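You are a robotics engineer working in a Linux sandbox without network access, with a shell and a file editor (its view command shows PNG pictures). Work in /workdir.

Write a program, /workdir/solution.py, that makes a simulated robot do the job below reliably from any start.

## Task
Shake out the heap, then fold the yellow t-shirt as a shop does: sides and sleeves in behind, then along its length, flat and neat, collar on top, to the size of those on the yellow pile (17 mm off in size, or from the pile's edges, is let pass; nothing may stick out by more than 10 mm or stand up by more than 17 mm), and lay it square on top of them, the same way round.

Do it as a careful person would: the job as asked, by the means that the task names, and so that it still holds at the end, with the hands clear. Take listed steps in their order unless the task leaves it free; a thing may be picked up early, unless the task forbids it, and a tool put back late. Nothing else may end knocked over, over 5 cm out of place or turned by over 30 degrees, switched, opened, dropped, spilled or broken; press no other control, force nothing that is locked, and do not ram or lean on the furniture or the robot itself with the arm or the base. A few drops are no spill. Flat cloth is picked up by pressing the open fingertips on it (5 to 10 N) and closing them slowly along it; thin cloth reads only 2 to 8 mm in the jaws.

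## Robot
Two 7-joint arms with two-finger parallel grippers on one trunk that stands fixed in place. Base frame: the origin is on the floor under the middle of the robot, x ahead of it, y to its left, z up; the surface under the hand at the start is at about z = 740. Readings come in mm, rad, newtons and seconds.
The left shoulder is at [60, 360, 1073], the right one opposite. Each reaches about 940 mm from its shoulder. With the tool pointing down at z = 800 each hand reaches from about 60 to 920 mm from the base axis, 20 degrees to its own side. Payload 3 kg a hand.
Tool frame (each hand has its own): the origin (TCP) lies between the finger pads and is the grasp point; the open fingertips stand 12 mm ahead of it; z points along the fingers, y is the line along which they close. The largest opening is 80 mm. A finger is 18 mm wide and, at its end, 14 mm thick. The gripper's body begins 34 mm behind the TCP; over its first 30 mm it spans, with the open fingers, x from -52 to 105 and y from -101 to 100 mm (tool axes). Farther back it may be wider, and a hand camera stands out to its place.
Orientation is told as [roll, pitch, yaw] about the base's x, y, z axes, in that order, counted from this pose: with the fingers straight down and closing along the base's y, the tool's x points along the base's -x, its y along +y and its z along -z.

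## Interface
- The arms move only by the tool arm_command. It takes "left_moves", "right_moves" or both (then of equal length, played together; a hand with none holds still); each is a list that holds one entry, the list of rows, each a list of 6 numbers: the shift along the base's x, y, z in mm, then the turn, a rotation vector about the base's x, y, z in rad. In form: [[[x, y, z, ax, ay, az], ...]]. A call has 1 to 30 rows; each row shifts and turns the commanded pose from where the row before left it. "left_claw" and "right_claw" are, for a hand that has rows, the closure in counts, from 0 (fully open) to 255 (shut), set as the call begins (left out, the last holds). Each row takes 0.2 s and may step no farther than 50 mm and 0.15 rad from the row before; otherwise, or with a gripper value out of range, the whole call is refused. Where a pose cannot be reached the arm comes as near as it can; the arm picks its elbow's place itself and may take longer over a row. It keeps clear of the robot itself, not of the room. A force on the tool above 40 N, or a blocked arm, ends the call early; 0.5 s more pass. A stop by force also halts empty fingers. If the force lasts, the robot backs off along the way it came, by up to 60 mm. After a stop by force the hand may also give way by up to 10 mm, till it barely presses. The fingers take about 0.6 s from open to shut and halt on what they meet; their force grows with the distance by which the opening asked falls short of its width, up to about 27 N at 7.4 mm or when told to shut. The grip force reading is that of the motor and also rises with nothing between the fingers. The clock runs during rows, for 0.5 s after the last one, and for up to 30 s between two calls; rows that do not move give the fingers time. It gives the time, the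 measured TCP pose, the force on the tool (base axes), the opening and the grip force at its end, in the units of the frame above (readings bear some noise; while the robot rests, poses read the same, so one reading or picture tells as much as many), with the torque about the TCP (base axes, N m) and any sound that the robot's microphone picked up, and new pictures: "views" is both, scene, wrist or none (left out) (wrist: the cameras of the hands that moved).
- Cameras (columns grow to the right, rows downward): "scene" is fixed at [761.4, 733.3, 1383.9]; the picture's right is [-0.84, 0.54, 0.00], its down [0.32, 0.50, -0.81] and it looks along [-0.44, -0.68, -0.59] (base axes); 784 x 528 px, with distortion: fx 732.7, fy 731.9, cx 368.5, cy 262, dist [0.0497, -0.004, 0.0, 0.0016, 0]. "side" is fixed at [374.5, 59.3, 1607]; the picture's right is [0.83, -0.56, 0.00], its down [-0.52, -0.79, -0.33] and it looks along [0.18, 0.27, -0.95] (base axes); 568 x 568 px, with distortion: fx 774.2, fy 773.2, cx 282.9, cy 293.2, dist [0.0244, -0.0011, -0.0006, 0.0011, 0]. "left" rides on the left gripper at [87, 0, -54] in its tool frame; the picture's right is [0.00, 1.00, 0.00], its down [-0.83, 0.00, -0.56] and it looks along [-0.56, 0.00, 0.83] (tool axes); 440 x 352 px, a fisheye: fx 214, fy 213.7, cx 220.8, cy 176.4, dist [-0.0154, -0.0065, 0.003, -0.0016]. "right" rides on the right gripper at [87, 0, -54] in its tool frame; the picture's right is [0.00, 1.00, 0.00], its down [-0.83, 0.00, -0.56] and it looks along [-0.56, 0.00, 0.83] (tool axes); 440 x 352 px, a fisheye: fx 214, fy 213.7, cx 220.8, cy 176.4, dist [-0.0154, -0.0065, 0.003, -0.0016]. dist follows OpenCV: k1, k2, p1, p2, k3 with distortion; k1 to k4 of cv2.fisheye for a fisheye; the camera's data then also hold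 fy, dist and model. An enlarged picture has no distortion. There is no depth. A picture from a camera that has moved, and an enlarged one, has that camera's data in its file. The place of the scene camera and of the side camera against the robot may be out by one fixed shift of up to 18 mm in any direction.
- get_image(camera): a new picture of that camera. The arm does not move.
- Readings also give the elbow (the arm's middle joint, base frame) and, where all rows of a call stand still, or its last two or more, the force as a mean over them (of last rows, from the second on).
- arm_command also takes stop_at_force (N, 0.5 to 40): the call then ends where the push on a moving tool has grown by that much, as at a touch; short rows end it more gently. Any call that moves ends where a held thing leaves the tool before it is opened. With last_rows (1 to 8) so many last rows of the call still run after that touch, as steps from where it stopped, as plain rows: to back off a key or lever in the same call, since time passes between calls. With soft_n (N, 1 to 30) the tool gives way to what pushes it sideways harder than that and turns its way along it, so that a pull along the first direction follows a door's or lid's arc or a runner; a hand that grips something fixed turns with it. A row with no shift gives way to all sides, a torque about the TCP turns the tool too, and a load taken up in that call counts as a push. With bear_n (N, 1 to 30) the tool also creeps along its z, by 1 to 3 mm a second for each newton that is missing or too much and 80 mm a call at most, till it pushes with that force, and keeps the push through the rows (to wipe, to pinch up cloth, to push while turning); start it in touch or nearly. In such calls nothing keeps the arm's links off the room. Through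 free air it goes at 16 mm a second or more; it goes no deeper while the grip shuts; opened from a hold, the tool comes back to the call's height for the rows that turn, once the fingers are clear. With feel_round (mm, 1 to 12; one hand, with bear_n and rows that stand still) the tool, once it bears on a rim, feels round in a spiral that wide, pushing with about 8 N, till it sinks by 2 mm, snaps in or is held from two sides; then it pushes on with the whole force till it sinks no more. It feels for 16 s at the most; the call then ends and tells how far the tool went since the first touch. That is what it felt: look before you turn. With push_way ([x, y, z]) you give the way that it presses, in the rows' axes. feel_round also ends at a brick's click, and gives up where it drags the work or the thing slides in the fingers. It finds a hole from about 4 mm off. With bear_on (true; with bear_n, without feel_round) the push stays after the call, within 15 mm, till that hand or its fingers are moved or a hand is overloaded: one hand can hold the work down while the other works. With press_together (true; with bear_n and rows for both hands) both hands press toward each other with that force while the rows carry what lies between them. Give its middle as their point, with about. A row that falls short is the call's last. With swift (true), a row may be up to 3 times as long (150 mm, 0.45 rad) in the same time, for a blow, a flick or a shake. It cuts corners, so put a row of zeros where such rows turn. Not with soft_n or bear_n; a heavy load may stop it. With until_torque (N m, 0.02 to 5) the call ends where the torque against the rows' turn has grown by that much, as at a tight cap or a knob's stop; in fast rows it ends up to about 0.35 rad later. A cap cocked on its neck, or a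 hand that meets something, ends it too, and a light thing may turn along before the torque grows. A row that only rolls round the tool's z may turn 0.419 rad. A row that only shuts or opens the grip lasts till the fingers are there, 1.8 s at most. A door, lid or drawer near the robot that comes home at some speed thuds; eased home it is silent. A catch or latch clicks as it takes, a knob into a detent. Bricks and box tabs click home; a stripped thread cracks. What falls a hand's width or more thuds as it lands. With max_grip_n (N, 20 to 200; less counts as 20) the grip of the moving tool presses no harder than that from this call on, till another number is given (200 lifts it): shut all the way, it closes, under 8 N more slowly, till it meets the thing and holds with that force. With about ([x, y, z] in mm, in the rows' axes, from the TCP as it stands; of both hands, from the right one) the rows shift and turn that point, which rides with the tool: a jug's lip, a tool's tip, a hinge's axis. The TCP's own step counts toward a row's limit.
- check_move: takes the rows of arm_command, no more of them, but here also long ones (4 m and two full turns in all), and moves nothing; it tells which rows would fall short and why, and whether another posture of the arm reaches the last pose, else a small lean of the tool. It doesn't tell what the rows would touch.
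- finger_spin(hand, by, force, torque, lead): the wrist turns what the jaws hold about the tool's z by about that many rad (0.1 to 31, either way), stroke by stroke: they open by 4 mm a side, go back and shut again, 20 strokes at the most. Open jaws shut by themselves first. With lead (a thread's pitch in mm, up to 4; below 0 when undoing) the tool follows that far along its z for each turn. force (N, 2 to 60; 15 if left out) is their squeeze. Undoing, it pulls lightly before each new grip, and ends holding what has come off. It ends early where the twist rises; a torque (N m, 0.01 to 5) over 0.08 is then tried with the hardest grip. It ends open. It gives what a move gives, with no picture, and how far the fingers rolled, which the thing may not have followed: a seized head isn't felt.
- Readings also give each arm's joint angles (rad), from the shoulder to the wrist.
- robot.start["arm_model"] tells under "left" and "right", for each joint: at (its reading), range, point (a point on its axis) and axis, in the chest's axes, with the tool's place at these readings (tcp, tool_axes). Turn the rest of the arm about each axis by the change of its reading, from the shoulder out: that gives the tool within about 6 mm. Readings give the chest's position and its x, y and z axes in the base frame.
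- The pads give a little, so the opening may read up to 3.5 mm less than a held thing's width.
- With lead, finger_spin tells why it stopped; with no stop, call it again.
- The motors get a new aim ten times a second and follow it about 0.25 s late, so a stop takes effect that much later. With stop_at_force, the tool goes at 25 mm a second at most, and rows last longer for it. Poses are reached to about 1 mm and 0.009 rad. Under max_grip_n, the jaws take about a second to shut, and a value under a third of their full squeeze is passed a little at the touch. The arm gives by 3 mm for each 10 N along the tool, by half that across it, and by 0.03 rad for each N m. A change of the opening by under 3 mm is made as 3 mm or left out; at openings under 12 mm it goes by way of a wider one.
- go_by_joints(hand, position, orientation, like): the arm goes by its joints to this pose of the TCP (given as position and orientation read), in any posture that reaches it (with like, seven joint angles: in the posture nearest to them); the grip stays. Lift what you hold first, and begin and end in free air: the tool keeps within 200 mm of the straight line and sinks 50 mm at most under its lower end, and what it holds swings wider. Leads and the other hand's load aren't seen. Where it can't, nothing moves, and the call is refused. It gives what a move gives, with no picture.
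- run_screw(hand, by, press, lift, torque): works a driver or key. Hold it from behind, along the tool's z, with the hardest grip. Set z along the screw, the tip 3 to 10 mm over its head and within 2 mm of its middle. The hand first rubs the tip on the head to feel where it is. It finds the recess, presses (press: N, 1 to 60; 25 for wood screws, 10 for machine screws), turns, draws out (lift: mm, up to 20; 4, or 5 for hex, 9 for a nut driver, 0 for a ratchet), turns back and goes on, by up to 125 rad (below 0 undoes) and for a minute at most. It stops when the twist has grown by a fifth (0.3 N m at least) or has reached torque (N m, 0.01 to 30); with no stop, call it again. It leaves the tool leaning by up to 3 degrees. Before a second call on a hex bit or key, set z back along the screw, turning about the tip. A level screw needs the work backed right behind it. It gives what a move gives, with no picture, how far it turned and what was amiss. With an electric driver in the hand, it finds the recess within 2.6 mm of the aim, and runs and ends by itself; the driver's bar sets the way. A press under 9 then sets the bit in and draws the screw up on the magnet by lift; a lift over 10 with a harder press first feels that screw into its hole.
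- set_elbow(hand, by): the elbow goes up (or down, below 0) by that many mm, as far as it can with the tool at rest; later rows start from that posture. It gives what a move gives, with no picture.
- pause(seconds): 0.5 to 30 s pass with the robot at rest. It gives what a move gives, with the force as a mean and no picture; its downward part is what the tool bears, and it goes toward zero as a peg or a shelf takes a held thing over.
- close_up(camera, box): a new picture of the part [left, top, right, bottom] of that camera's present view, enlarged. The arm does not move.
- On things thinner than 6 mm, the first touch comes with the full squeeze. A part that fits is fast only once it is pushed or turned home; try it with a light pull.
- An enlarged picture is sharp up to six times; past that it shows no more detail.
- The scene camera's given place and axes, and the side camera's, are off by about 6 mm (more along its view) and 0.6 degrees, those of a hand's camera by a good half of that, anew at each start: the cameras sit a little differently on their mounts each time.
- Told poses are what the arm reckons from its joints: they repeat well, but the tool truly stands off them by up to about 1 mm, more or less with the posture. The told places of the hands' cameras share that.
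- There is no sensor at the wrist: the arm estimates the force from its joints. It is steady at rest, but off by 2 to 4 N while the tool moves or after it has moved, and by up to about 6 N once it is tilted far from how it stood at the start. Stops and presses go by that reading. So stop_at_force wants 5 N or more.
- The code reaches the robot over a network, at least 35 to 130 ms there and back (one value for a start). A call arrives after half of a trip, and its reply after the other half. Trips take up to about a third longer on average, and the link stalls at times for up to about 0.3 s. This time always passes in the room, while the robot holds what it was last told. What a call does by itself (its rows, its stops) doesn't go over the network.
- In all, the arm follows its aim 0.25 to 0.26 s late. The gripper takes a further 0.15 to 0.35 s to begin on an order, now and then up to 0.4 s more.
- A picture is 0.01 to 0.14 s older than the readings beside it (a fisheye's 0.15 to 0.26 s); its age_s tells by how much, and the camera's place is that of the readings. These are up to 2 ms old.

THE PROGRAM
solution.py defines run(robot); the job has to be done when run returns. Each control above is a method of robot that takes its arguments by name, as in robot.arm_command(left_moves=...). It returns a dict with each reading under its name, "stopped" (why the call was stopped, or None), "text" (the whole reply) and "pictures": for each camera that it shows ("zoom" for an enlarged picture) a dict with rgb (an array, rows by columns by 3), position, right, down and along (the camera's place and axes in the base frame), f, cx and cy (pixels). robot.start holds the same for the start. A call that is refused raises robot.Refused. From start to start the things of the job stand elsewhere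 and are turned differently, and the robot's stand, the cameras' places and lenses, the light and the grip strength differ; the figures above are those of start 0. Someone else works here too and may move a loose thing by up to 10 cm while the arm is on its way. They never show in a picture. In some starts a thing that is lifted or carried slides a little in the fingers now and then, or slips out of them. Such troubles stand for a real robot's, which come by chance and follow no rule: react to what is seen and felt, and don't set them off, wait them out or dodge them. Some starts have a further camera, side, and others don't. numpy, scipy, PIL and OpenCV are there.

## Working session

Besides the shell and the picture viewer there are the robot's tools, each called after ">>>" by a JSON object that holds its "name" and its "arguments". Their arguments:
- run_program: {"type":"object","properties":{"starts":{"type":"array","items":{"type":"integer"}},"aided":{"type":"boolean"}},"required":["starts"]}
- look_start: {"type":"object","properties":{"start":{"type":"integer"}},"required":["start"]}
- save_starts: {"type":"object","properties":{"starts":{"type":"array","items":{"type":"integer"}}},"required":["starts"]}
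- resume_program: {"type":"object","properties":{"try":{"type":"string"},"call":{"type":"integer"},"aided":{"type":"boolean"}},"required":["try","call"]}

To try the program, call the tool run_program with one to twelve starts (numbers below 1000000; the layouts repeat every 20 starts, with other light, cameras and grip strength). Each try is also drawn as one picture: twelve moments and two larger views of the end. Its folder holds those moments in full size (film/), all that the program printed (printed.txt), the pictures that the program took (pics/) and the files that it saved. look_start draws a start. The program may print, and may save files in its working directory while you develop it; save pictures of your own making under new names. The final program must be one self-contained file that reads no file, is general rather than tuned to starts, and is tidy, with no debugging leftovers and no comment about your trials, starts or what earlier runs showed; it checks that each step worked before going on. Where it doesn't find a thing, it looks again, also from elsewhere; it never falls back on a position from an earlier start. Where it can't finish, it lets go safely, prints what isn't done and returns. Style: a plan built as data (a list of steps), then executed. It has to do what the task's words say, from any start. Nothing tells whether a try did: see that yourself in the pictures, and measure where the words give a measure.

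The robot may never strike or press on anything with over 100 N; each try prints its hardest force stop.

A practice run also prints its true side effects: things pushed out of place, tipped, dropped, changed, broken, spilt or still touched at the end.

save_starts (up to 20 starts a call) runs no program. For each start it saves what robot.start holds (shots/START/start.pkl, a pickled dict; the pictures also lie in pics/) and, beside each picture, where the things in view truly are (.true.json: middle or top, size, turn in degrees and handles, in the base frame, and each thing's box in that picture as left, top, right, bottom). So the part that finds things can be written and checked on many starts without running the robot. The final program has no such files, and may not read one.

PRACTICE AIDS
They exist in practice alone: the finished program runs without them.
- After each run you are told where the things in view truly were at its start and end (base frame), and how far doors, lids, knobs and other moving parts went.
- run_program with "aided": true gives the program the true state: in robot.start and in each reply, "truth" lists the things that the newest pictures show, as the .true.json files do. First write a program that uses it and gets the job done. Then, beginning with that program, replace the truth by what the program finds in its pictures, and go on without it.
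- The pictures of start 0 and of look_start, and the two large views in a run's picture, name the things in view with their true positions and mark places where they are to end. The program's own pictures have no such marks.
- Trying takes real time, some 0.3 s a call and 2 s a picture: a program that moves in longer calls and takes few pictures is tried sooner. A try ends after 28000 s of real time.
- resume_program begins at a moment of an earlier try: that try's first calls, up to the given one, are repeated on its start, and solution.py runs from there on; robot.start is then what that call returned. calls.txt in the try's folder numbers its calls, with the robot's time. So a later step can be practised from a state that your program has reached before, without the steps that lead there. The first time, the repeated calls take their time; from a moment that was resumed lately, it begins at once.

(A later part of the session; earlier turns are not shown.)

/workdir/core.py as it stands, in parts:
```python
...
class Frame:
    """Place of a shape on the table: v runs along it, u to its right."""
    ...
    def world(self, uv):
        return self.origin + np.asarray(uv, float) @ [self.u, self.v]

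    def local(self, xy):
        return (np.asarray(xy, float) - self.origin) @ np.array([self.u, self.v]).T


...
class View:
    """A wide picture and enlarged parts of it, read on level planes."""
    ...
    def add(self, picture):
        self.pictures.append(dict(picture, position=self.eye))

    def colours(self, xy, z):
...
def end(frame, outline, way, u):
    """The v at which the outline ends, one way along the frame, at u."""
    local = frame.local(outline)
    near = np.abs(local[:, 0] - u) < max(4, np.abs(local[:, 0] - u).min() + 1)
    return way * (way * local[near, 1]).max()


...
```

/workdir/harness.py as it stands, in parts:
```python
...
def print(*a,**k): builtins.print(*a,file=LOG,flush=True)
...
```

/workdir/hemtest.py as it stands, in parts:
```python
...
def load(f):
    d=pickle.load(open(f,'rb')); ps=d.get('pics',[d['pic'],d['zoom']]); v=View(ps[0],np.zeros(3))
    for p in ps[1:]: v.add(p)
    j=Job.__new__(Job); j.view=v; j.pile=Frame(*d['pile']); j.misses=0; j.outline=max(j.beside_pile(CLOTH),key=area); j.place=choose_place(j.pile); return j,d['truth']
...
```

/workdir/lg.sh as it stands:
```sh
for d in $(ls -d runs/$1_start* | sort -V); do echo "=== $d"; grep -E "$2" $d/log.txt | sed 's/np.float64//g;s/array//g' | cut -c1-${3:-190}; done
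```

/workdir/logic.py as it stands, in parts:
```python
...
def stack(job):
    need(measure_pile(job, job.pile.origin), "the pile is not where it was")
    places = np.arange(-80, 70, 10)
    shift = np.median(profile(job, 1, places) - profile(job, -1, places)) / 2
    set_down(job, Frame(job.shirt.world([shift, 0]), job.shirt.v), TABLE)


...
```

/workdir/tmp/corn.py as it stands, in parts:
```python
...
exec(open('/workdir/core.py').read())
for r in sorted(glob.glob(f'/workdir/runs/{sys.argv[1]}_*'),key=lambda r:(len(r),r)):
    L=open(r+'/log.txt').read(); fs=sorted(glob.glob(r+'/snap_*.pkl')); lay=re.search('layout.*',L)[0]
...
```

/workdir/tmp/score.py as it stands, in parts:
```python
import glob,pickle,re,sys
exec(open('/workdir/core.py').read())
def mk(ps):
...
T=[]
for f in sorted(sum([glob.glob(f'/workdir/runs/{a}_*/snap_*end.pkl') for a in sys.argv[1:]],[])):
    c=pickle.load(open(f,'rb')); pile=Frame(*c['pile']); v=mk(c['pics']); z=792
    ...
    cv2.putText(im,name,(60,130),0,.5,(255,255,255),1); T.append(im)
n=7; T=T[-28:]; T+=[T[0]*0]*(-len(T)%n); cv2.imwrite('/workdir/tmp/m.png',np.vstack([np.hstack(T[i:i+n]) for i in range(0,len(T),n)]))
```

```bash
cd /workdir && sh lg.sh 033 'layout|final|^OP|Could|REFUSED|Trying|force|packet [0-9]|aside|TRUE END' 210
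```

```text
=== runs/033_start0
layout 0 {}
Trying again: the fingers closed on nothing
 [68 14s] t=149.5 stopped in row 6 (right hand): the force on the tool changed by as much as was asked; the  |l [ 665  512 1128] F[-1 -4 -1] o5.3 |r [ 466  184 1129] F[3 3 1] o4.7
packet in strip frame [-95.1 227.3] [ 91.5 447.2] crease 207 aside 2
packet 187 220 [93. 91. 89. 90. 91. 90. 89. 83.] [91. 89. 89. 91. 94. 91. 89. 84.]
final off 14.4 out 8.5 neck 0.131 slope 19.3 mid 3.1 [11.7  2.3  2.7 -4.7] [ 3.2 -2. ]
TRUE END Aend corners [[-95.0, -96.0], [74.0, -105.0], [90.0, 92.0], [-74.0, 108.0]] neck [  0.8 103.4] top 816.0 mid z 796.0 pile [695.0, 14.0, 771.0] -60.0
OP square
final off 10.7 out 5.5 neck 0.144 slope 15.8 mid 2.5 [ 8.3  3.2  2.4 -5.4] [ 2.8 -2.3]
TRUE END sqend corners [[-95.0, -96.0], [75.0, -106.0], [88.0, 93.0], [-74.0, 108.0]] neck [  0.8 103.4] top 816.0 mid z 796.0 pile [695.0, 14.0, 771.0] -60.0
OP restack
final off 26.8 out 8.1 neck 0.141 slope -1.2 mid -2.8 [10.7  8.7 16.1 -7.8] [3. 8.]
TRUE END reend corners [[-89.0, -102.0], [78.0, -88.0], [101.0, 94.0], [-111.0, 87.0]] neck [-18.  102.8] top 816.0 mid z 795.0 pile [695.0, 14.0, 771.0] -60.0
OP pat
final off 29.0 out 9.1 neck 0.149 slope -1.2 mid -3.3 [11.4  8.  17.6 -7.5] [3.  8.5]
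TRUE END end corners [[-89.0, -102.0], [77.0, -92.0], [102.0, 96.0], [-113.0, 86.0]] neck [-19.1 106.9] top 809.0 mid z 792.0 pile [695.0, 14.0, 771.0] -60.0
Could not check: it is not square on the pile.
=== runs/033_start1
layout 1 {'ops': ('restack', 'square', 'pat')}
packet in strip frame [-84.7 213.4] [ 90.6 431.8] crease 196 aside 3
packet 175 218 [84. 85. 86. 87. 89. 89. 88. 86.] [85. 84. 85. 86. 86. 86. 85. 82.]
final off 10.7 out 9.1 neck 0.089 slope -12.6 mid -4.1 [-8.8  1.5  3.6 -9.7] [-10.7  -5.4]
TRUE END Aend corners [[-80.0, -98.0], [79.0, -100.0], [76.0, 117.0], [-97.0, 100.0]] neck [ -2.  114.1] top 824.0 mid z 798.0 pile [657.0, -64.0, 771.0] -93.0
OP restack
final off 8.3 out 6.7 neck 0.083 slope 8.2 mid 1.8 [ 1.6 -0.5 -4.6 -3. ] [-5.1 -8.3]
TRUE END reend corners [[76.0, -100.0], [99.0, 110.0], [-83.0, 115.0], [-85.0, -85.0]] neck [ 10.9 117. ] top 823.0 mid z 797.0 pile [650.0, -63.0, 771.0] -94.0
OP square
final off 8.6 out 5.1 neck 0.086 slope 8.0 mid 2.1 [ 0.1 -0.5 -6.6 -2.7] [-5.  -8.6]
TRUE END sqend corners [[76.0, -100.0], [98.0, 110.0], [-83.0, 115.0], [-85.0, -85.0]] neck [ 10.8 118. ] top 823.0 mid z 797.0 pile [650.0, -63.0, 771.0] -94.0
OP pat
final off 8.1 out 6.4 neck 0.094 slope 8.8 mid 2.7 [ 3.2 -0.8 -5.4 -2.9] [-3.2 -8.1]
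TRUE END end corners [[76.0, -101.0], [100.0, 111.0], [-83.0, 116.0], [-86.0, -89.0]] neck [ 12.7 119.2] top 814.0 mid z 793.0 pile [650.0, -63.0, 771.0] -94.0
=== runs/033_start2
layout 2 {}
packet in strip frame [-90.7 202.6] [101.1 429.6] crease 190 aside 7
packet 192 227 [ 85.  84.  84.  84.  89.  98. 103.  88.] [88. 86. 88. 89. 88. 88. 86. 87.]
final off 11.4 out 6.5 neck 0.104 slope 10.1 mid 3.7 [ -3.1   9.   -3.  -11.4] [-6.7 -9.5]
TRUE END Aend corners [[80.0, -93.0], [86.0, 110.0], [-93.0, 104.0], [-82.0, -87.0]] neck [  3.8 123.1] top 824.0 mid z 799.0 pile [620.0, 41.0, 771.0] -99.0
OP square
final off 11.8 out 6.9 neck 0.111 slope 9.9 mid 3.8 [ -3.4   9.   -5.  -10.8] [ -6.7 -11.8]
TRUE END sqend corners [[80.0, -93.0], [86.0, 110.0], [-92.0, 104.0], [-82.0, -87.0]] neck [  3.8 123.1] top 824.0 mid z 799.0 pile [620.0, 41.0, 771.0] -99.0
OP restack
final off 18.6 out 16.6 neck 0.112 slope -21.9 mid -9.9 [-10.2   8.9  18.6  -4.6] [-13.5   2. ]
TRUE END reend corners [[77.0, -82.0], [67.0, 122.0], [-114.0, 108.0], [-88.0, -82.0]] neck [-18.5 125.7] top 819.0 mid z 796.0 pile [614.0, 42.0, 771.0] -97.0
OP pat
final off 21.4 out 17.9 neck 0.131 slope -24.4 mid -11.5 [-11.6   8.8  21.4  -4.6] [-14.5   3.5]
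TRUE END end corners [[-87.0, -86.0], [77.0, -85.0], [60.0, 127.0], [-117.0, 107.0]] neck [-18.6 126.7] top 813.0 mid z 793.0 pile [614.0, 43.0, 771.0] -97.0
Could not check: something sticks out.
=== runs/033_start3
layout 3 {'ops': ('restack', 'square', 'pat')}
packet in strip frame [-85.7 221.6] [ 87.3 431.3] crease 196 aside -1
packet 173 210 [87. 85. 85. 85. 86. 85. 84. 81.] [85. 84. 83. 84. 84. 84. 85. 86.]
final off 14.2 out 7.6 neck 0.115 slope -10.4 mid -9.6 [-12.8  -6.5  11.1  -4.4] [-14.2   3.4]
TRUE END Aend corners [[-81.0, -105.0], [78.0, -106.0], [70.0, 99.0], [-100.0, 86.0]] neck [-3.8 92.1] top 822.0 mid z 797.0 pile [568.0, -47.0, 771.0] -83.0
OP restack
final off 9.7 out 7.1 neck 0.111 slope 3.9 mid 1.1 [ 0.9 -6.  -4.2 -3.7] [-6.1 -6.6]
TRUE END reend corners [[-88.0, -86.0], [83.0, -94.0], [88.0, 112.0], [-88.0, 106.0]] neck [ 10.2 106.5] top 822.0 mid z 796.0 pile [559.0, -50.0, 771.0] -84.0
OP square
final off 10.4 out 4.8 neck 0.106 slope 2.9 mid 1.3 [-0.7 -7.8 -4.7 -2.6] [-5.5 -7. ]
TRUE END sqend corners [[-88.0, -86.0], [83.0, -94.0], [87.0, 112.0], [-88.0, 106.0]] neck [  9.2 106.6] top 822.0 mid z 796.0 pile [559.0, -50.0, 771.0] -84.0
OP pat
final off 8.1 out 3.3 neck 0.119 slope 3.1 mid 1.1 [-2.4 -4.7 -5.5 -3.5] [-5.7 -6.5]
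TRUE END end corners [[-89.0, -91.0], [83.0, -95.0], [88.0, 107.0], [-90.0, 102.0]] neck [  6.3 107.9] top 813.0 mid z 793.0 pile [559.0, -50.0, 771.0] -84.0
=== runs/033_start4
layout 4 {}
packet in strip frame [-85.6 219.5] [ 87.3 429.3] crease 195 aside 6
packet 173 210 [85. 85. 86. 87. 87. 86. 84. 81.] [85. 83. 84. 84. 84. 84. 85. 85.]
final off 14.2 out 5.0 neck 0.103 slope 8.3 mid -0.7 [-6.2 -5.2 -6.8 -8.9] [-11.2  -7.8]
TRUE END Aend corners [[-85.0, -100.0], [76.0, -101.0], [82.0, 107.0], [-87.0, 102.0]] neck [ 11.6 108.2] top 823.0 mid z 798.0 pile [569.0, -55.0, 771.0] -77.0
OP square
final off 13.9 out 5.0 neck 0.103 slope 8.0 mid -0.7 [-6.2 -5.2 -6.7 -8.7] [-11.3  -7.8]
TRUE END sqend corners [[-85.0, -100.0], [76.0, -101.0], [82.0, 107.0], [-87.0, 102.0]] neck [ 11.6 108.2] top 823.0 mid z 798.0 pile [569.0, -55.0, 771.0] -77.0
OP restack
final off 12.6 out 6.4 neck 0.111 slope -10.6 mid -5.1 [-8.7 -4.   4.7 -8.6] [-10.4  -1.7]
TRUE END reend corners [[-81.0, -100.0], [82.0, -91.0], [75.0, 113.0], [-101.0, 96.0]] neck [ -3.8 107.1] top 821.0 mid z 796.0 pile [566.0, -57.0, 771.0] -78.0
OP pat
final off 11.0 out 6.3 neck 0.122 slope -10.4 mid -6.1 [-9.8 -1.1  6.  -8.3] [-11.   -0.3]
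TRUE END end corners [[-81.0, -103.0], [83.0, -92.0], [70.0, 117.0], [-104.0, 96.0]] neck [ -6.1 110.7] top 812.0 mid z 793.0 pile [566.0, -57.0, 771.0] -78.0
=== runs/033_start8
layout 8 {'ops': ('restack', 'square', 'pat')}
packet in strip frame [-91.3 205.6] [ 91.6 434.5] crease 195 aside 7
packet 183 229 [87. 84. 86. 88. 90. 91. 90. 90.] [91. 90. 87. 88. 89. 90. 90. 88.]
final off 10.0 out 7.8 neck 0.113 slope 7.4 mid 5.3 [ 5.8  1.2 -3.7 -7.7] [ -2. -10.]
TRUE END Aend corners [[82.0, -101.0], [99.0, 111.0], [-66.0, 117.0], [-85.0, -94.0]] neck [ 21.6 119.3] top 821.0 mid z 797.0 pile [582.0, -11.0, 771.0] -115.0
OP restack
final off 10.9 out 6.5 neck 0.108 slope 5.8 mid 1.0 [  5.5   1.2   3.1 -10.9] [-1.  -2.3]
TRUE END reend corners [[82.0, -96.0], [96.0, 112.0], [-91.0, 109.0], [-91.0, -90.0]] neck [ 16.6 118.1] top 820.0 mid z 797.0 pile [582.0, -11.0, 771.0] -115.0
OP square
final off 10.7 out 4.5 neck 0.122 slope 5.8 mid 1.1 [  3.5   1.2  -0.8 -10.7] [-1.  -3.1]
TRUE END sqend corners [[82.0, -96.0], [95.0, 113.0], [-90.0, 109.0], [-91.0, -90.0]] neck [ 16.6 118.1] top 820.0 mid z 797.0 pile [582.0, -11.0, 771.0] -115.0
OP pat
final off 10.9 out 7.7 neck 0.126 slope 4.7 mid 0.8 [  3.5   3.    2.3 -10.9] [-1. -3.]
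TRUE END end corners [[83.0, -97.0], [101.0, 109.0], [-94.0, 109.0], [-90.0, -95.0]] neck [ 14.  119.1] top 812.0 mid z 793.0 pile [582.0, -11.0, 771.0] -115.0
=== runs/033_start11
layout 11 {}
packet in strip frame [-99.1 209.4] [ 87.9 430.2] crease 192 aside 7
packet 187 221 [90. 90. 89. 90. 90. 90. 89. 89.] [84. 84. 86. 87. 88. 90. 94. 85.]
final off 12.4 out 8.5 neck 0.107 slope -9.1 mid -6.1 [-6.5 -2.6  8.5 -9.7] [-10.5  -0. ]
TRUE END Aend corners [[-85.0, -105.0], [85.0, -87.0], [74.0, 115.0], [-108.0, 96.0]] neck [-14.  115.6] top 822.0 mid z 797.0 pile [702.0, -45.0, 771.0] -83.0
OP square
 [132 3s] t=264.6 joints right [ 764. -178.  931.] elbow [ 327. -319. 1257.] dq 0.08 stopped (right hand): the force on the tool passed its limit at 40 N (the readings are from after the stop); the commanded po
Could not square a hand could not get over the pile
final off 12.6 out 8.5 neck 0.102 slope -8.3 mid -5.4 [-5.5 -4.6  7.9 -8. ] [-9.5 -0.6]
TRUE END sqend corners [[-85.0, -105.0], [85.0, -87.0], [74.0, 115.0], [-108.0, 96.0]] neck [-14.  115.6] top 822.0 mid z 797.0 pile [702.0, -45.0, 771.0] -83.0
OP restack
final off 9.4 out 6.0 neck 0.113 slope 0.7 mid -2.5 [-2.4 -6.1  1.9 -3.3] [-8.4 -2. ]
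TRUE END reend corners [[-88.0, -93.0], [82.0, -91.0], [84.0, 119.0], [-101.0, 113.0]] neck [ -4.5 119.4] top 819.0 mid z 795.0 pile [696.0, -47.0, 771.0] -83.0
OP pat
final off 8.1 out 5.5 neck 0.125 slope -1.3 mid -3.4 [-2.6 -3.8  3.5 -4. ] [-8.1 -0.8]
TRUE END end corners [[-88.0, -96.0], [83.0, -90.0], [82.0, 121.0], [-103.0, 112.0]] neck [ -6.6 118.7] top 811.0 mid z 792.0 pile [696.0, -47.0, 771.0] -83.0
=== runs/033_start12
layout 12 {'ops': ('restack', 'square', 'pat')}
 [29 26s] t=55.6 stopped in row 7 (right hand): the force on the tool changed by as much as was asked; the  |l [ 399  596 1189] F[ 1 -5  1] o5.3 |r [ 401  146 1190] F[-2  6  2] o3.6
packet in strip frame [-93.4 213.8] [ 86.2 430.6] crease 193 aside 5
packet 180 217 [86. 85. 85. 86. 87. 89. 89. 86.] [88. 91. 88. 81. 80. 81. 83. 85.]
final off 26.1 out 20.2 neck 0.152 slope -21.1 mid -5.8 [ 12.    4.5  14.  -10.2] [-6.5  1. ]
TRUE END Aend corners [[-77.0, -99.0], [85.0, -87.0], [65.0, 119.0], [-113.0, 84.0]] neck [-21.9 108.3] top 825.0 mid z 798.0 pile [710.0, -38.0, 771.0] -66.0
OP restack
final off 13.7 out 11.2 neck 0.125 slope 17.7 mid 3.5 [13.7 -2.1 -0.7 -1.2] [ 2.5 -4. ]
TRUE END reend corners [[-91.0, -83.0], [64.0, -95.0], [111.0, 104.0], [-91.0, 120.0]] neck [  6.4 117.6] top 820.0 mid z 797.0 pile [701.0, -42.0, 771.0] -66.0
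OP square
final off 7.2 out 6.4 neck 0.109 slope 11.4 mid -3.4 [-0.7 -7.2  2.9  2.1] [-7.1 -0.2]
TRUE END sqend corners [[-88.0, -83.0], [64.0, -95.0], [106.0, 110.0], [-85.0, 122.0]] neck [  8.5 118. ] top 821.0 mid z 797.0 pile [695.0, -35.0, 771.0] -63.0
OP pat
final off 7.6 out 8.7 neck 0.148 slope 12.1 mid -4.8 [ 1.2 -5.8  6.4  1.8] [-6.5  3.3]
TRUE END end corners [[-90.0, -84.0], [67.0, -98.0], [108.0, 109.0], [-86.0, 122.0]] neck [  9.8 118.4] top 815.0 mid z 793.0 pile [695.0, -35.0, 771.0] -63.0
=== runs/033_start13
layout 13 {}
packet in strip frame [-90.4 221.7] [ 89.9 438.9] crease 202 aside 4
packet 180 217 [87. 85. 85. 87. 89. 89. 88. 89.] [91. 89. 89. 89. 89. 88. 84. 81.]
final off 7.7 out 3.0 neck 0.091 slope 1.8 mid 0.8 [-3.2  1.2 -4.5 -6.7] [-6.1 -7.5]
TRUE END Aend corners [[79.0, -97.0], [80.0, 107.0], [-85.0, 98.0], [-88.0, -92.0]] neck [ -0.9 105.1] top 826.0 mid z 799.0 pile [648.0, -12.0, 771.0] -102.0
OP square
final off 8.5 out 3.4 neck 0.105 slope 1.7 mid 1.7 [-2.1  1.4 -5.9 -7.1] [-5.5 -8.5]
TRUE END sqend corners [[79.0, -97.0], [80.0, 107.0], [-84.0, 99.0], [-88.0, -92.0]] neck [ -0.9 105.1] top 826.0 mid z 799.0 pile [648.0, -12.0, 771.0] -102.0
OP restack
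final off 11.6 out 9.9 neck 0.122 slope 4.3 mid 1.8 [ 7.7  6.   3.9 -6.9] [-2.2 -4.8]
TRUE END reend corners [[80.0, -93.0], [89.0, 101.0], [-89.0, 103.0], [-91.0, -93.0]] neck [ -0.1 106.3] top 818.0 mid z 795.0 pile [648.0, -12.0, 771.0] -102.0
OP pat
final off 7.8 out 7.7 neck 0.127 slope 4.6 mid 2.9 [ 6.6  5.2  1.2 -6.9] [-0.8 -6.5]
TRUE END end corners [[83.0, -93.0], [91.0, 100.0], [-94.0, 97.0], [-90.0, -96.0]] neck [  2.1 105.7] top 810.0 mid z 793.0 pile [648.0, -12.0, 771.0] -102.0
=== runs/033_start14
layout 14 {'hfin': (20, 20), 'srise': -10}
 [43 21s] t=90.1 stopped in row 5 (right hand): the force on the tool changed by as much as was asked; the  |l [ 686  545 1129] F[-3 -3 -1] o4.8 |r [ 446  149 1131] F[ 3  4 -2] o3.2
packet in strip frame [-96.6 213.7] [ 93.3 431.1] crease 192 aside -2
packet 190 217 [91. 90. 85. 85. 85. 84. 84. 82.] [94. 95. 88. 87. 84. 83. 80. 76.]
final off 9.0 out 4.7 neck 0.133 slope 7.3 mid 4.7 [ 1.8 -0.  -4.3 -3.9] [-2.1 -9. ]
TRUE END Aend corners [[-92.0, -104.0], [91.0, -100.0], [79.0, 111.0], [-72.0, 100.0]] neck [  0.9 105.7] top 823.0 mid z 799.0 pile [633.0, -37.0, 771.0] -83.0
OP square
final off 10.5 out 3.9 neck 0.132 slope 7.1 mid 5.9 [ 2.  -2.2 -7.1 -3.4] [ -1.2 -10.5]
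TRUE END sqend corners [[-90.0, -103.0], [92.0, -98.0], [78.0, 113.0], [-72.0, 100.0]] neck [  1.1 106.5] top 823.0 mid z 799.0 pile [632.0, -38.0, 771.0] -84.0
OP restack
final off 18.6 out 12.5 neck 0.142 slope -12.8 mid -8.3 [-3.7 -0.6 18.6 -7.4] [-6.7  6.1]
TRUE END reend corners [[-97.0, -95.0], [86.0, -92.0], [80.0, 115.0], [-114.0, 96.0]] neck [ -9.2 114.4] top 817.0 mid z 796.0 pile [629.0, -37.0, 771.0] -82.0
OP pat
final off 19.3 out 11.5 neck 0.138 slope -14.0 mid -9.1 [-5.3  0.3 19.3 -7.1] [-6.6  7.7]
TRUE END end corners [[-97.0, -98.0], [87.0, -95.0], [84.0, 110.0], [-115.0, 95.0]] neck [-10.2 114.5] top 809.0 mid z 792.0 pile [629.0, -37.0, 771.0] -82.0
Could not check: something sticks out.
=== runs/033_start18
layout 18 {'hfin': (20, 20), 'srise': -10}
packet in strip frame [-93.5 218.9] [ 92.5 436.4] crease 200 aside 0
packet 186 218 [92. 91. 87. 86. 85. 83. 80. 79.] [91. 94. 87. 82. 80. 80. 80. 84.]
final off 9.8 out 15.3 neck 0.103 slope 5.8 mid 0.1 [-1.9 -4.3  5.8 -5.5] [-6.4 -5.5]
TRUE END Aend corners [[81.0, -105.0], [83.0, 84.0], [-78.0, 105.0], [-87.0, -102.0]] neck [-2.3 95.2] top 826.0 mid z 799.0 pile [691.0, -46.0, 771.0] -95.0
OP square
final off 9.8 out 14.2 neck 0.094 slope 5.9 mid 0.6 [-1.3 -4.3  3.7 -5.5] [-5.9 -6. ]
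TRUE END sqend corners [[81.0, -105.0], [83.0, 84.0], [-78.0, 105.0], [-87.0, -102.0]] neck [-2.3 95.2] top 826.0 mid z 799.0 pile [691.0, -46.0, 771.0] -95.0
OP restack
final off 9.2 out 14.3 neck 0.142 slope 0.1 mid -0.2 [-0.5 -2.2  9.2 -0.2] [-3.  -3.5]
TRUE END reend corners [[86.0, -91.0], [79.0, 106.0], [-98.0, 100.0], [-86.0, -98.0]] neck [ -9.3 107.6] top 825.0 mid z 798.0 pile [686.0, -46.0, 771.0] -96.0
OP pat
final off 11.2 out 14.3 neck 0.187 slope -0.9 mid -0.4 [1.4 0.1 9.8 0.1] [-4.6 -3.5]
TRUE END end corners [[-88.0, -100.0], [86.0, -93.0], [81.0, 110.0], [-102.0, 100.0]] neck [ -8.8 112.7] top 815.0 mid z 794.0 pile [686.0, -46.0, 771.0] -96.0
Could not check: something sticks out.
=== runs/033_start100
layout 100 {'hfin': (-25, -25), 'ops': ('restack', 'square', 'pat')}
packet in strip frame [-87.9 213.4] [ 89.7 431. ] crease 196 aside 5
packet 178 218 [84. 87. 87. 88. 89. 89. 86. 82.] [84. 82. 84. 86. 86. 87. 88. 88.]
final off 10.1 out 5.0 neck 0.127 slope 1.6 mid -0.4 [-4.5 -1.1 -5.6 -7.4] [-9.5 -7. ]
TRUE END Aend corners [[-79.0, -100.0], [77.0, -95.0], [89.0, 109.0], [-86.0, 110.0]] neck [ -0.4 113.4] top 820.0 mid z 797.0 pile [695.0, 14.0, 771.0] -60.0
OP restack
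final off 12.0 out 9.6 neck 0.100 slope -15.2 mid -6.0 [-9.8 -2.7  6.6 -1.7] [-12.  -3.]
TRUE END reend corners [[-85.0, -93.0], [77.0, -86.0], [79.0, 124.0], [-102.0, 114.0]] neck [ -8.7 119.5] top 821.0 mid z 797.0 pile [687.0, 10.0, 771.0] -59.0
OP square
final off 11.8 out 7.0 neck 0.131 slope -9.7 mid -4.1 [-9.4 -1.9  2.5 -1.4] [-11.8  -4.5]
TRUE END sqend corners [[-84.0, -93.0], [77.0, -86.0], [80.0, 125.0], [-100.0, 111.0]] neck [ -8.7 119.5] top 821.0 mid z 797.0 pile [687.0, 10.0, 771.0] -59.0
OP pat
final off 11.6 out 7.8 neck 0.162 slope -11.6 mid -6.0 [-9.4 -0.3  6.8 -1.7] [-11.6  -1. ]
TRUE END end corners [[-85.0, -95.0], [77.0, -89.0], [78.0, 126.0], [-105.0, 111.0]] neck [ -9.5 120.1] top 813.0 mid z 793.0 pile [687.0, 10.0, 771.0] -59.0
```

```bash
cd /workdir && cat > tmp/ops.py <<'EOF'
import glob,pickle,re,sys
exec(open('/workdir/core.py').read())
def mk(ps):
    v=View(ps[0],np.zeros(3))
    for p in ps[1:]: v.add(p)
    return v
rows=[]
rs=sorted(glob.glob(f'/workdir/runs/{sys.argv[1]}_*'),key=lambda r:(len(r),r))
for r in rs:
    T=[]
    for f in sorted(glob.glob(r+'/snap_*end.pkl'))[:4]:
        c=pickle.load(open(f,'rb')); pile=Frame(*c['pile']); v=mk(c['pics']); z=792
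        uv=np.stack(np.meshgrid(np.arange(-135,135,1.2),np.arange(140,-140,-1.2)),-1); im=np.clip(v.colours(pile.world(uv),z)*1.2,0,255).astype('u1')[:,:,::-1].copy()
        cv2.rectangle(im,(int((135-94.5)/1.2),int((140-108.5)/1.2)),(int((135+94.5)/1.2),int((140+120.5)/1.2)),(255,0,0),1)
        cv2.putText(im,r.split('start')[1]+' '+f.split('snap_')[1][2:-4],(60,130),0,.5,(255,255,255),1); T.append(im)
    T+=[np.zeros((234,225,3),'u1')]*(4-len(T)); rows.append(np.hstack(T))
h=(len(rows)+1)//2; rows+=[rows[0]*0]*(2*h-len(rows))
cv2.imwrite('/workdir/tmp/m.png',np.hstack([np.vstack(rows[:h]),np.vstack(rows[h:])]))
EOF
python3 tmp/ops.py 033
```

```text
(no output)
```

View /workdir/tmp/m.png

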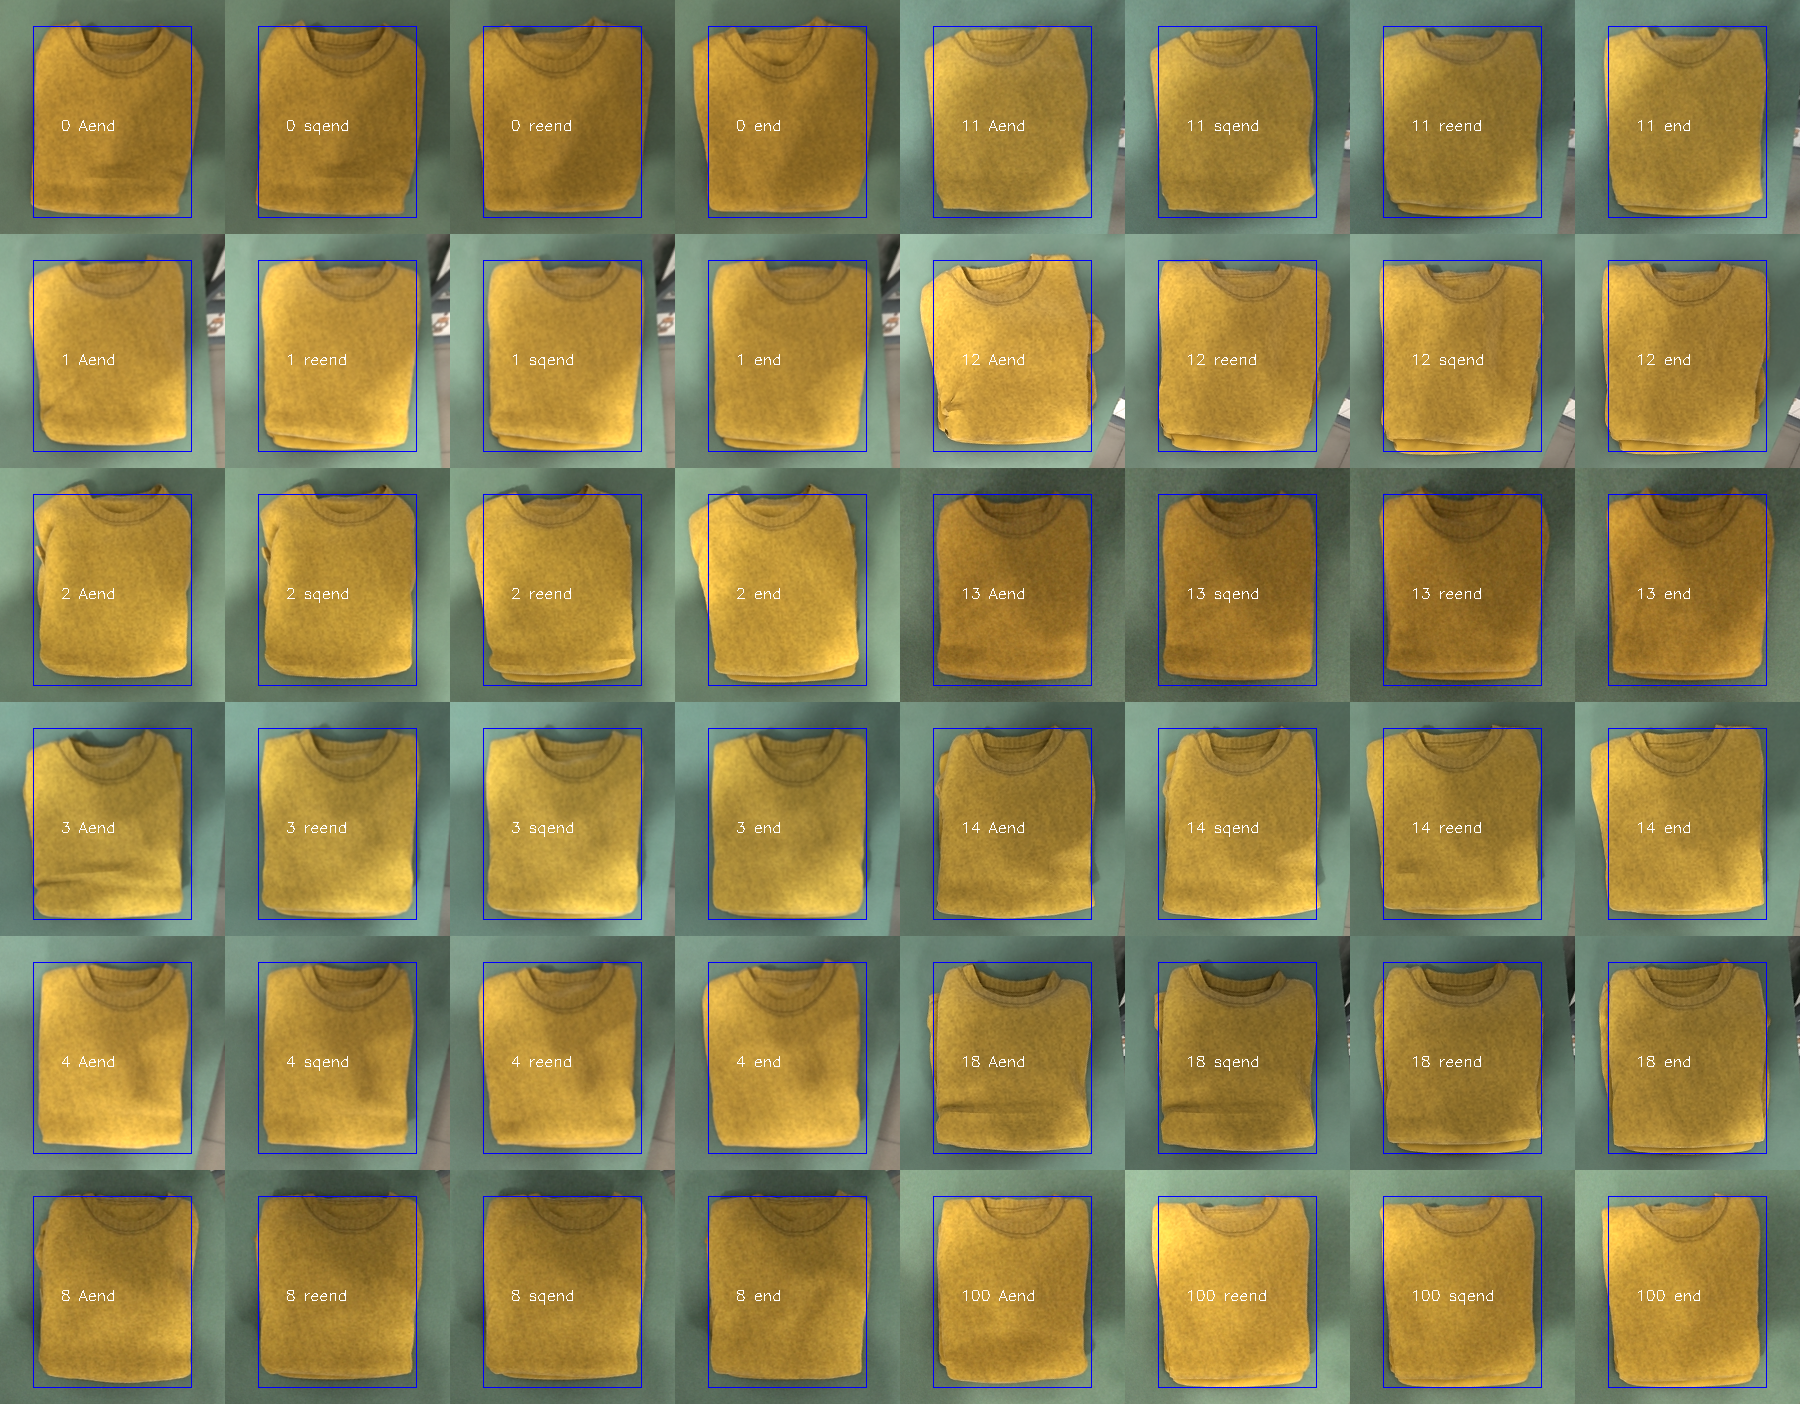

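```bash
cd /workdir && grep -n -B4 -A3 "passed its limit" runs/033_start11/log.txt | cut -c1-330; grep -n "" runs/033_start11/calls.txt | sed -n 129,134p | cut -c1-330; M=shirt python3 fl.py 033 0 1.9 side 12,2,11,0 0 480 0 480; cat fl.py | head -30
```

```text
105-final off 12.4 out 8.5 neck 0.107 slope -9.1 mid -6.1 [-6.5 -2.6  8.5 -9.7] [-10.5  -0. ]
106-SNAP 14 Aend call 130 wall 1469 {'lies_open': 0.28, 'top_z': 822.0}
107-TRUE END Aend corners [[-85.0, -105.0], [85.0, -87.0], [74.0, 115.0], [-108.0, 96.0]] neck [-14.  115.6] top 822.0 mid z 797.0 pile [702.0, -45.0, 771.0] -83.0
108-OP square
109: [132 3s] t=264.6 joints right [ 764. -178.  931.] elbow [ 327. -319. 1257.] dq 0.08 stopped (right hand): the force on the tool passed its limit at 40 N (the readings are from after the stop); the commanded pose is now the measured one
110-Could not square a hand could not get over the pile
111- [133 1s] t=265.5  |l [745 123 930] F[1 0 2] o79.9 |r [ 765 -178  931] F[ 2 -1  0] o79.9
112- [134 1s] t=266.3  |l [745 122 930] F[1 0 1] o79.9 |r [ 765 -178  931] F[ 2 -1  0] o79.9
129:129 259.1 s get_image
130:130 259.1 s close_up
131:131 261.4 s go_by_joints
132:132 264.6 s go_by_joints
133:133 265.5 s arm_command
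134:134 266.3 s arm_command
(1012, 2530, 3)
import sys,re
src=open('sn.py').read()
src=src.replace("if c: T=sum","""def seq(r):
    F=sorted(glob.glob(r+'/snap_*.pkl')); K=[i for i,f in enumerate(F) if 'side' in f]; A=int(os.environ.get('A',0))
    S=[i for i in K if i-1 not in K]
    if len(S)<=A: return []
    out=[F[S[A]-1]]
    for f in F[S[A]:]:
        if 'u.' in f: break
        if 'pile' not in f: out.append(f)
    return out
rows=[[tile(f,a,s) for f in seq(r)] for r in runs]; rows=[r for r in rows if r]
if c: T=sum""")
src=src.replace("elif MODE=='shirt' and d.get('shirt'):","elif 'u.' in f and t: h=np.array(t['own_corners'])[:2,:2].mean(0); F=Frame(h,np.array(t['neck'][:2])-h); F=Frame(F.world([0,220]),F.v)\n    elif MODE=='shirt' and d.get('shirt'):")
exec(src)
```

View /workdir/tmp/m.png

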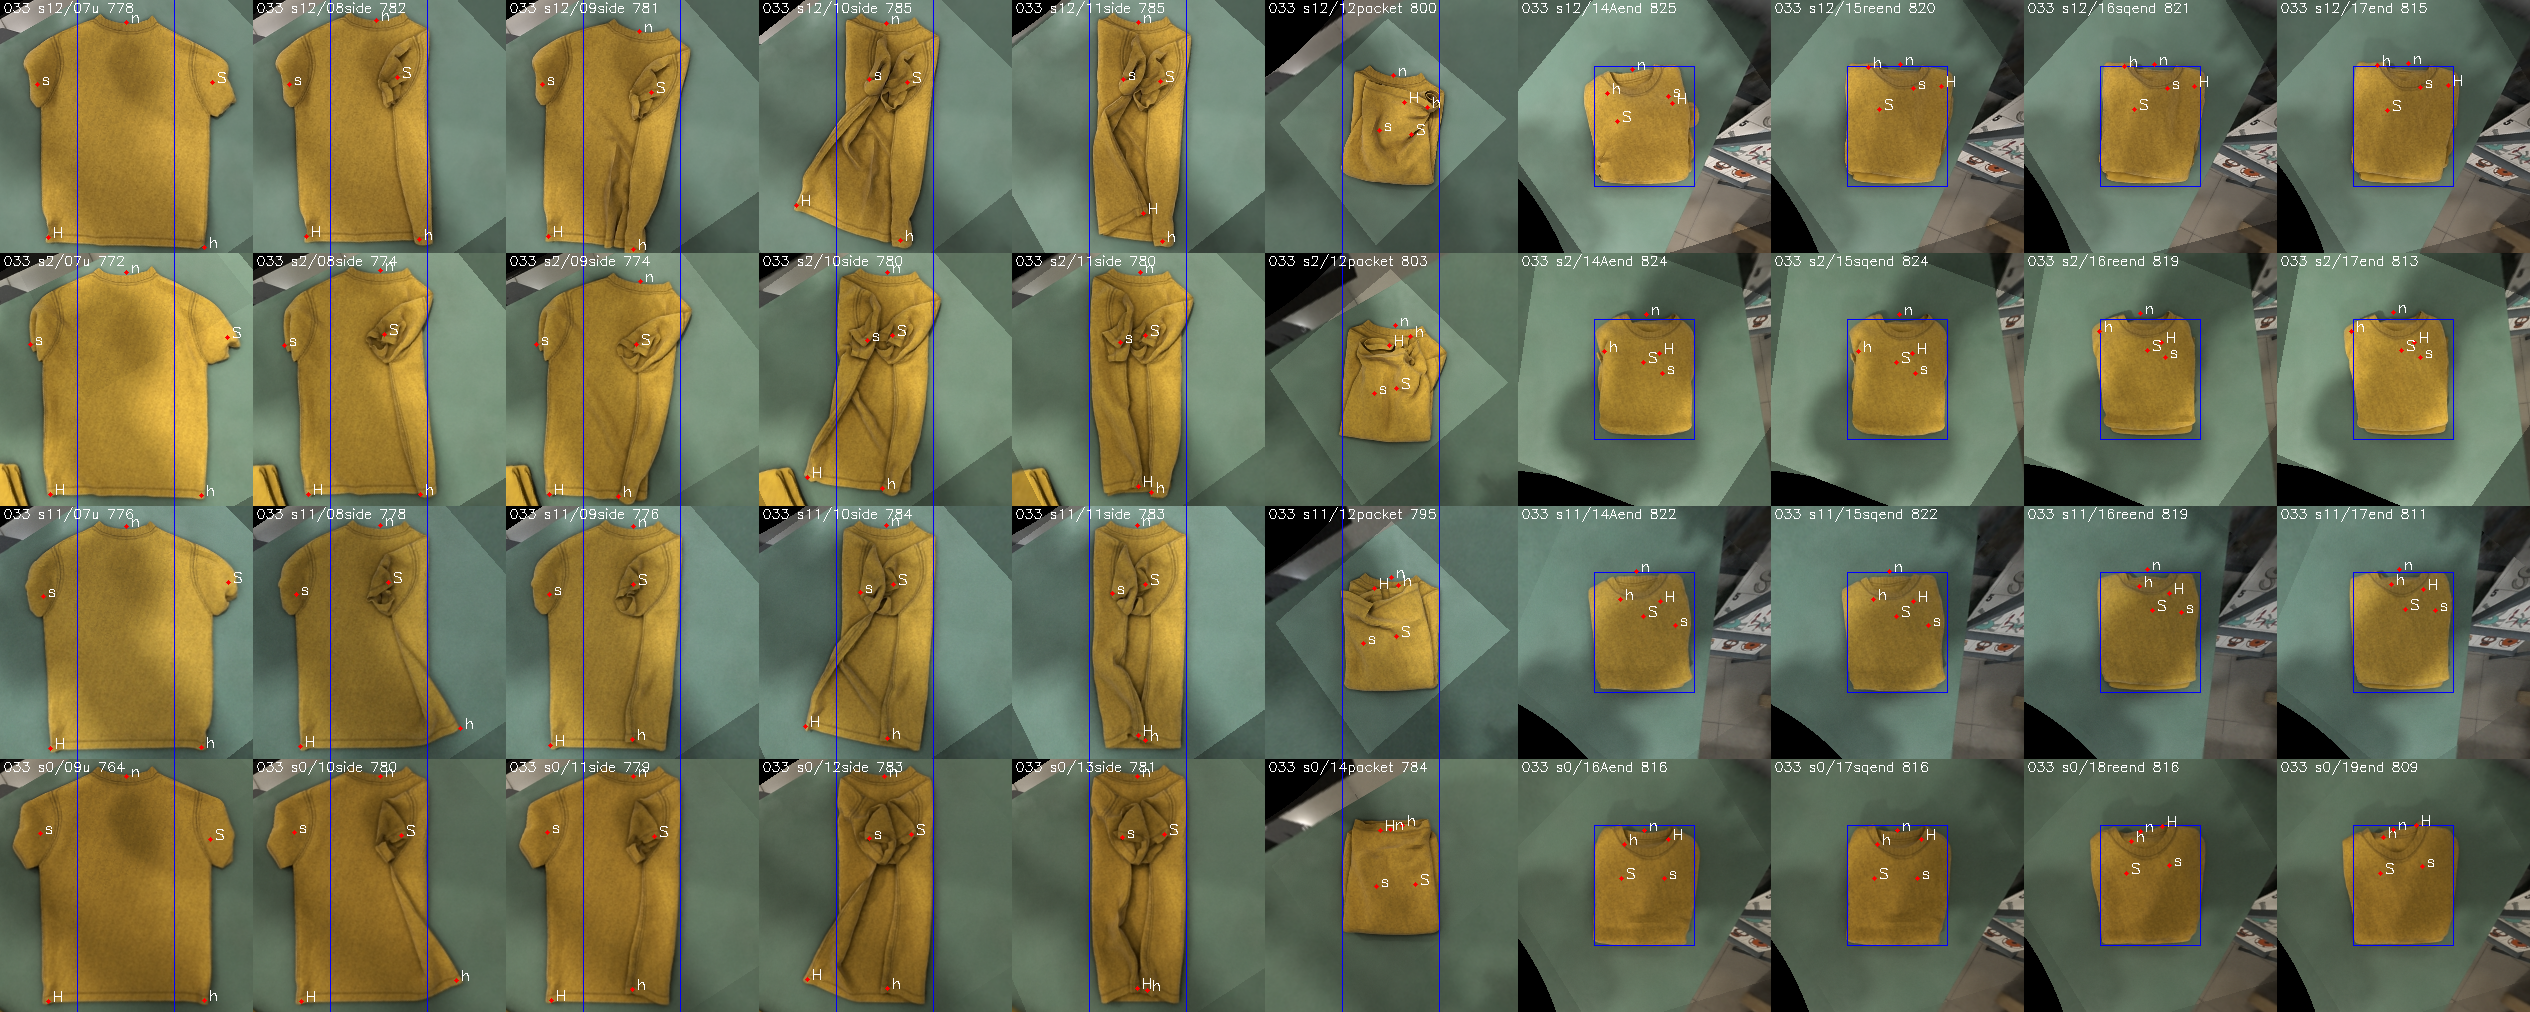

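```bash
cd /workdir && cat > tmp/hemf.py <<'EOF'
import glob,re,sys,pickle
exec(open('/workdir/core.py').read())
for r in sorted(sum([glob.glob(f'/workdir/runs/{a}_*') for a in sys.argv[1:]],[]),key=lambda r:(r[14:17],len(r),r)):
    L=open(r+'/log.txt').read().split('\n'); out=''
    for i,l in enumerate(L):
        if l.startswith('fold '):
            n=[int(float(x)) for x in re.findall(r'-?\d+\.?',l)]
            out+=' | %2d (%3d,%3d)>(%3d,%3d)'%tuple(n)
        if l.startswith('prof'):
            m=re.findall(r'-?\d+\.\d*',l.split('moved')[1]); out+=' mv%4d'%(float(m[2])-float(m[0]))
        if l.startswith('packet ') and l[7].isdigit(): out+=' '+l[:14]; print('%-9s'%r[14:].replace('start','s'),out); out=''
    if out: print('%-9s'%r[14:].replace('start','s'),out)
EOF
python3 tmp/hemf.py 027 031 033
```

```text
Traceback (most recent call last):
  File "/workdir/tmp/hemf.py", line 8, in <module>
    out+=' | %2d (%3d,%3d)>(%3d,%3d)'%tuple(n)
         ~~~~~~~~~~~~~~~~~~~~~~~~~~~~^~~~~~~~~
TypeError: not enough arguments for format string
```

```bash
cd /workdir && cat > tmp/first.py <<'EOF'
import glob,pickle,re,sys
exec(open('/workdir/core.py').read())
def mk(ps):
    v=View(ps[0],np.zeros(3))
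    for p in ps[1:]: v.add(p)
    return v
T=[]; K=int(sys.argv[1])
for r in sorted(sum([glob.glob(f'/workdir/runs/{a}_*') for a in sys.argv[2:]],[]),key=lambda r:(r[14:17],len(r),r)):
    F=sorted(glob.glob(r+'/snap_*.pkl')); S=[i for i,f in enumerate(F) if 'side' in f and 'side' not in F[i-1]]
    for i in S:
        if i+K>=len(F) or 'side' not in F[i+K]: continue
        c=pickle.load(open(F[i+K],'rb')); fr=Frame(*c['shirt']); v=mk(c['pics']); s=1 if K<2 else -1
        uv=np.stack(np.meshgrid(np.arange(-20,190,1.25)*s,np.arange(450,-25,-1.25)),-1); im=np.clip(v.colours(fr.world(uv),748)*1.2,0,255).astype('u1')[:,:,::-1].copy()
        if c['truth']:
            for p in fr.local(np.array(c['truth']['own_corners'])[:2,:2]): cv2.circle(im,(int((s*p[0]+20)/1.25),int((450-p[1])/1.25)),2,(0,0,255),-1)
        cv2.putText(im,r[14:].replace('start','s'),(4,14),0,.5,(255,255,255),1); T.append(im)
n=12; T=T[-36:]; T+=[T[0]*0]*(-len(T)%n); cv2.imwrite('/workdir/tmp/m.png',np.vstack([np.hstack(T[i:i+n]) for i in range(0,len(T),n)]))
EOF
python3 tmp/first.py 0 027 031 033
```

```text
(no output)
```

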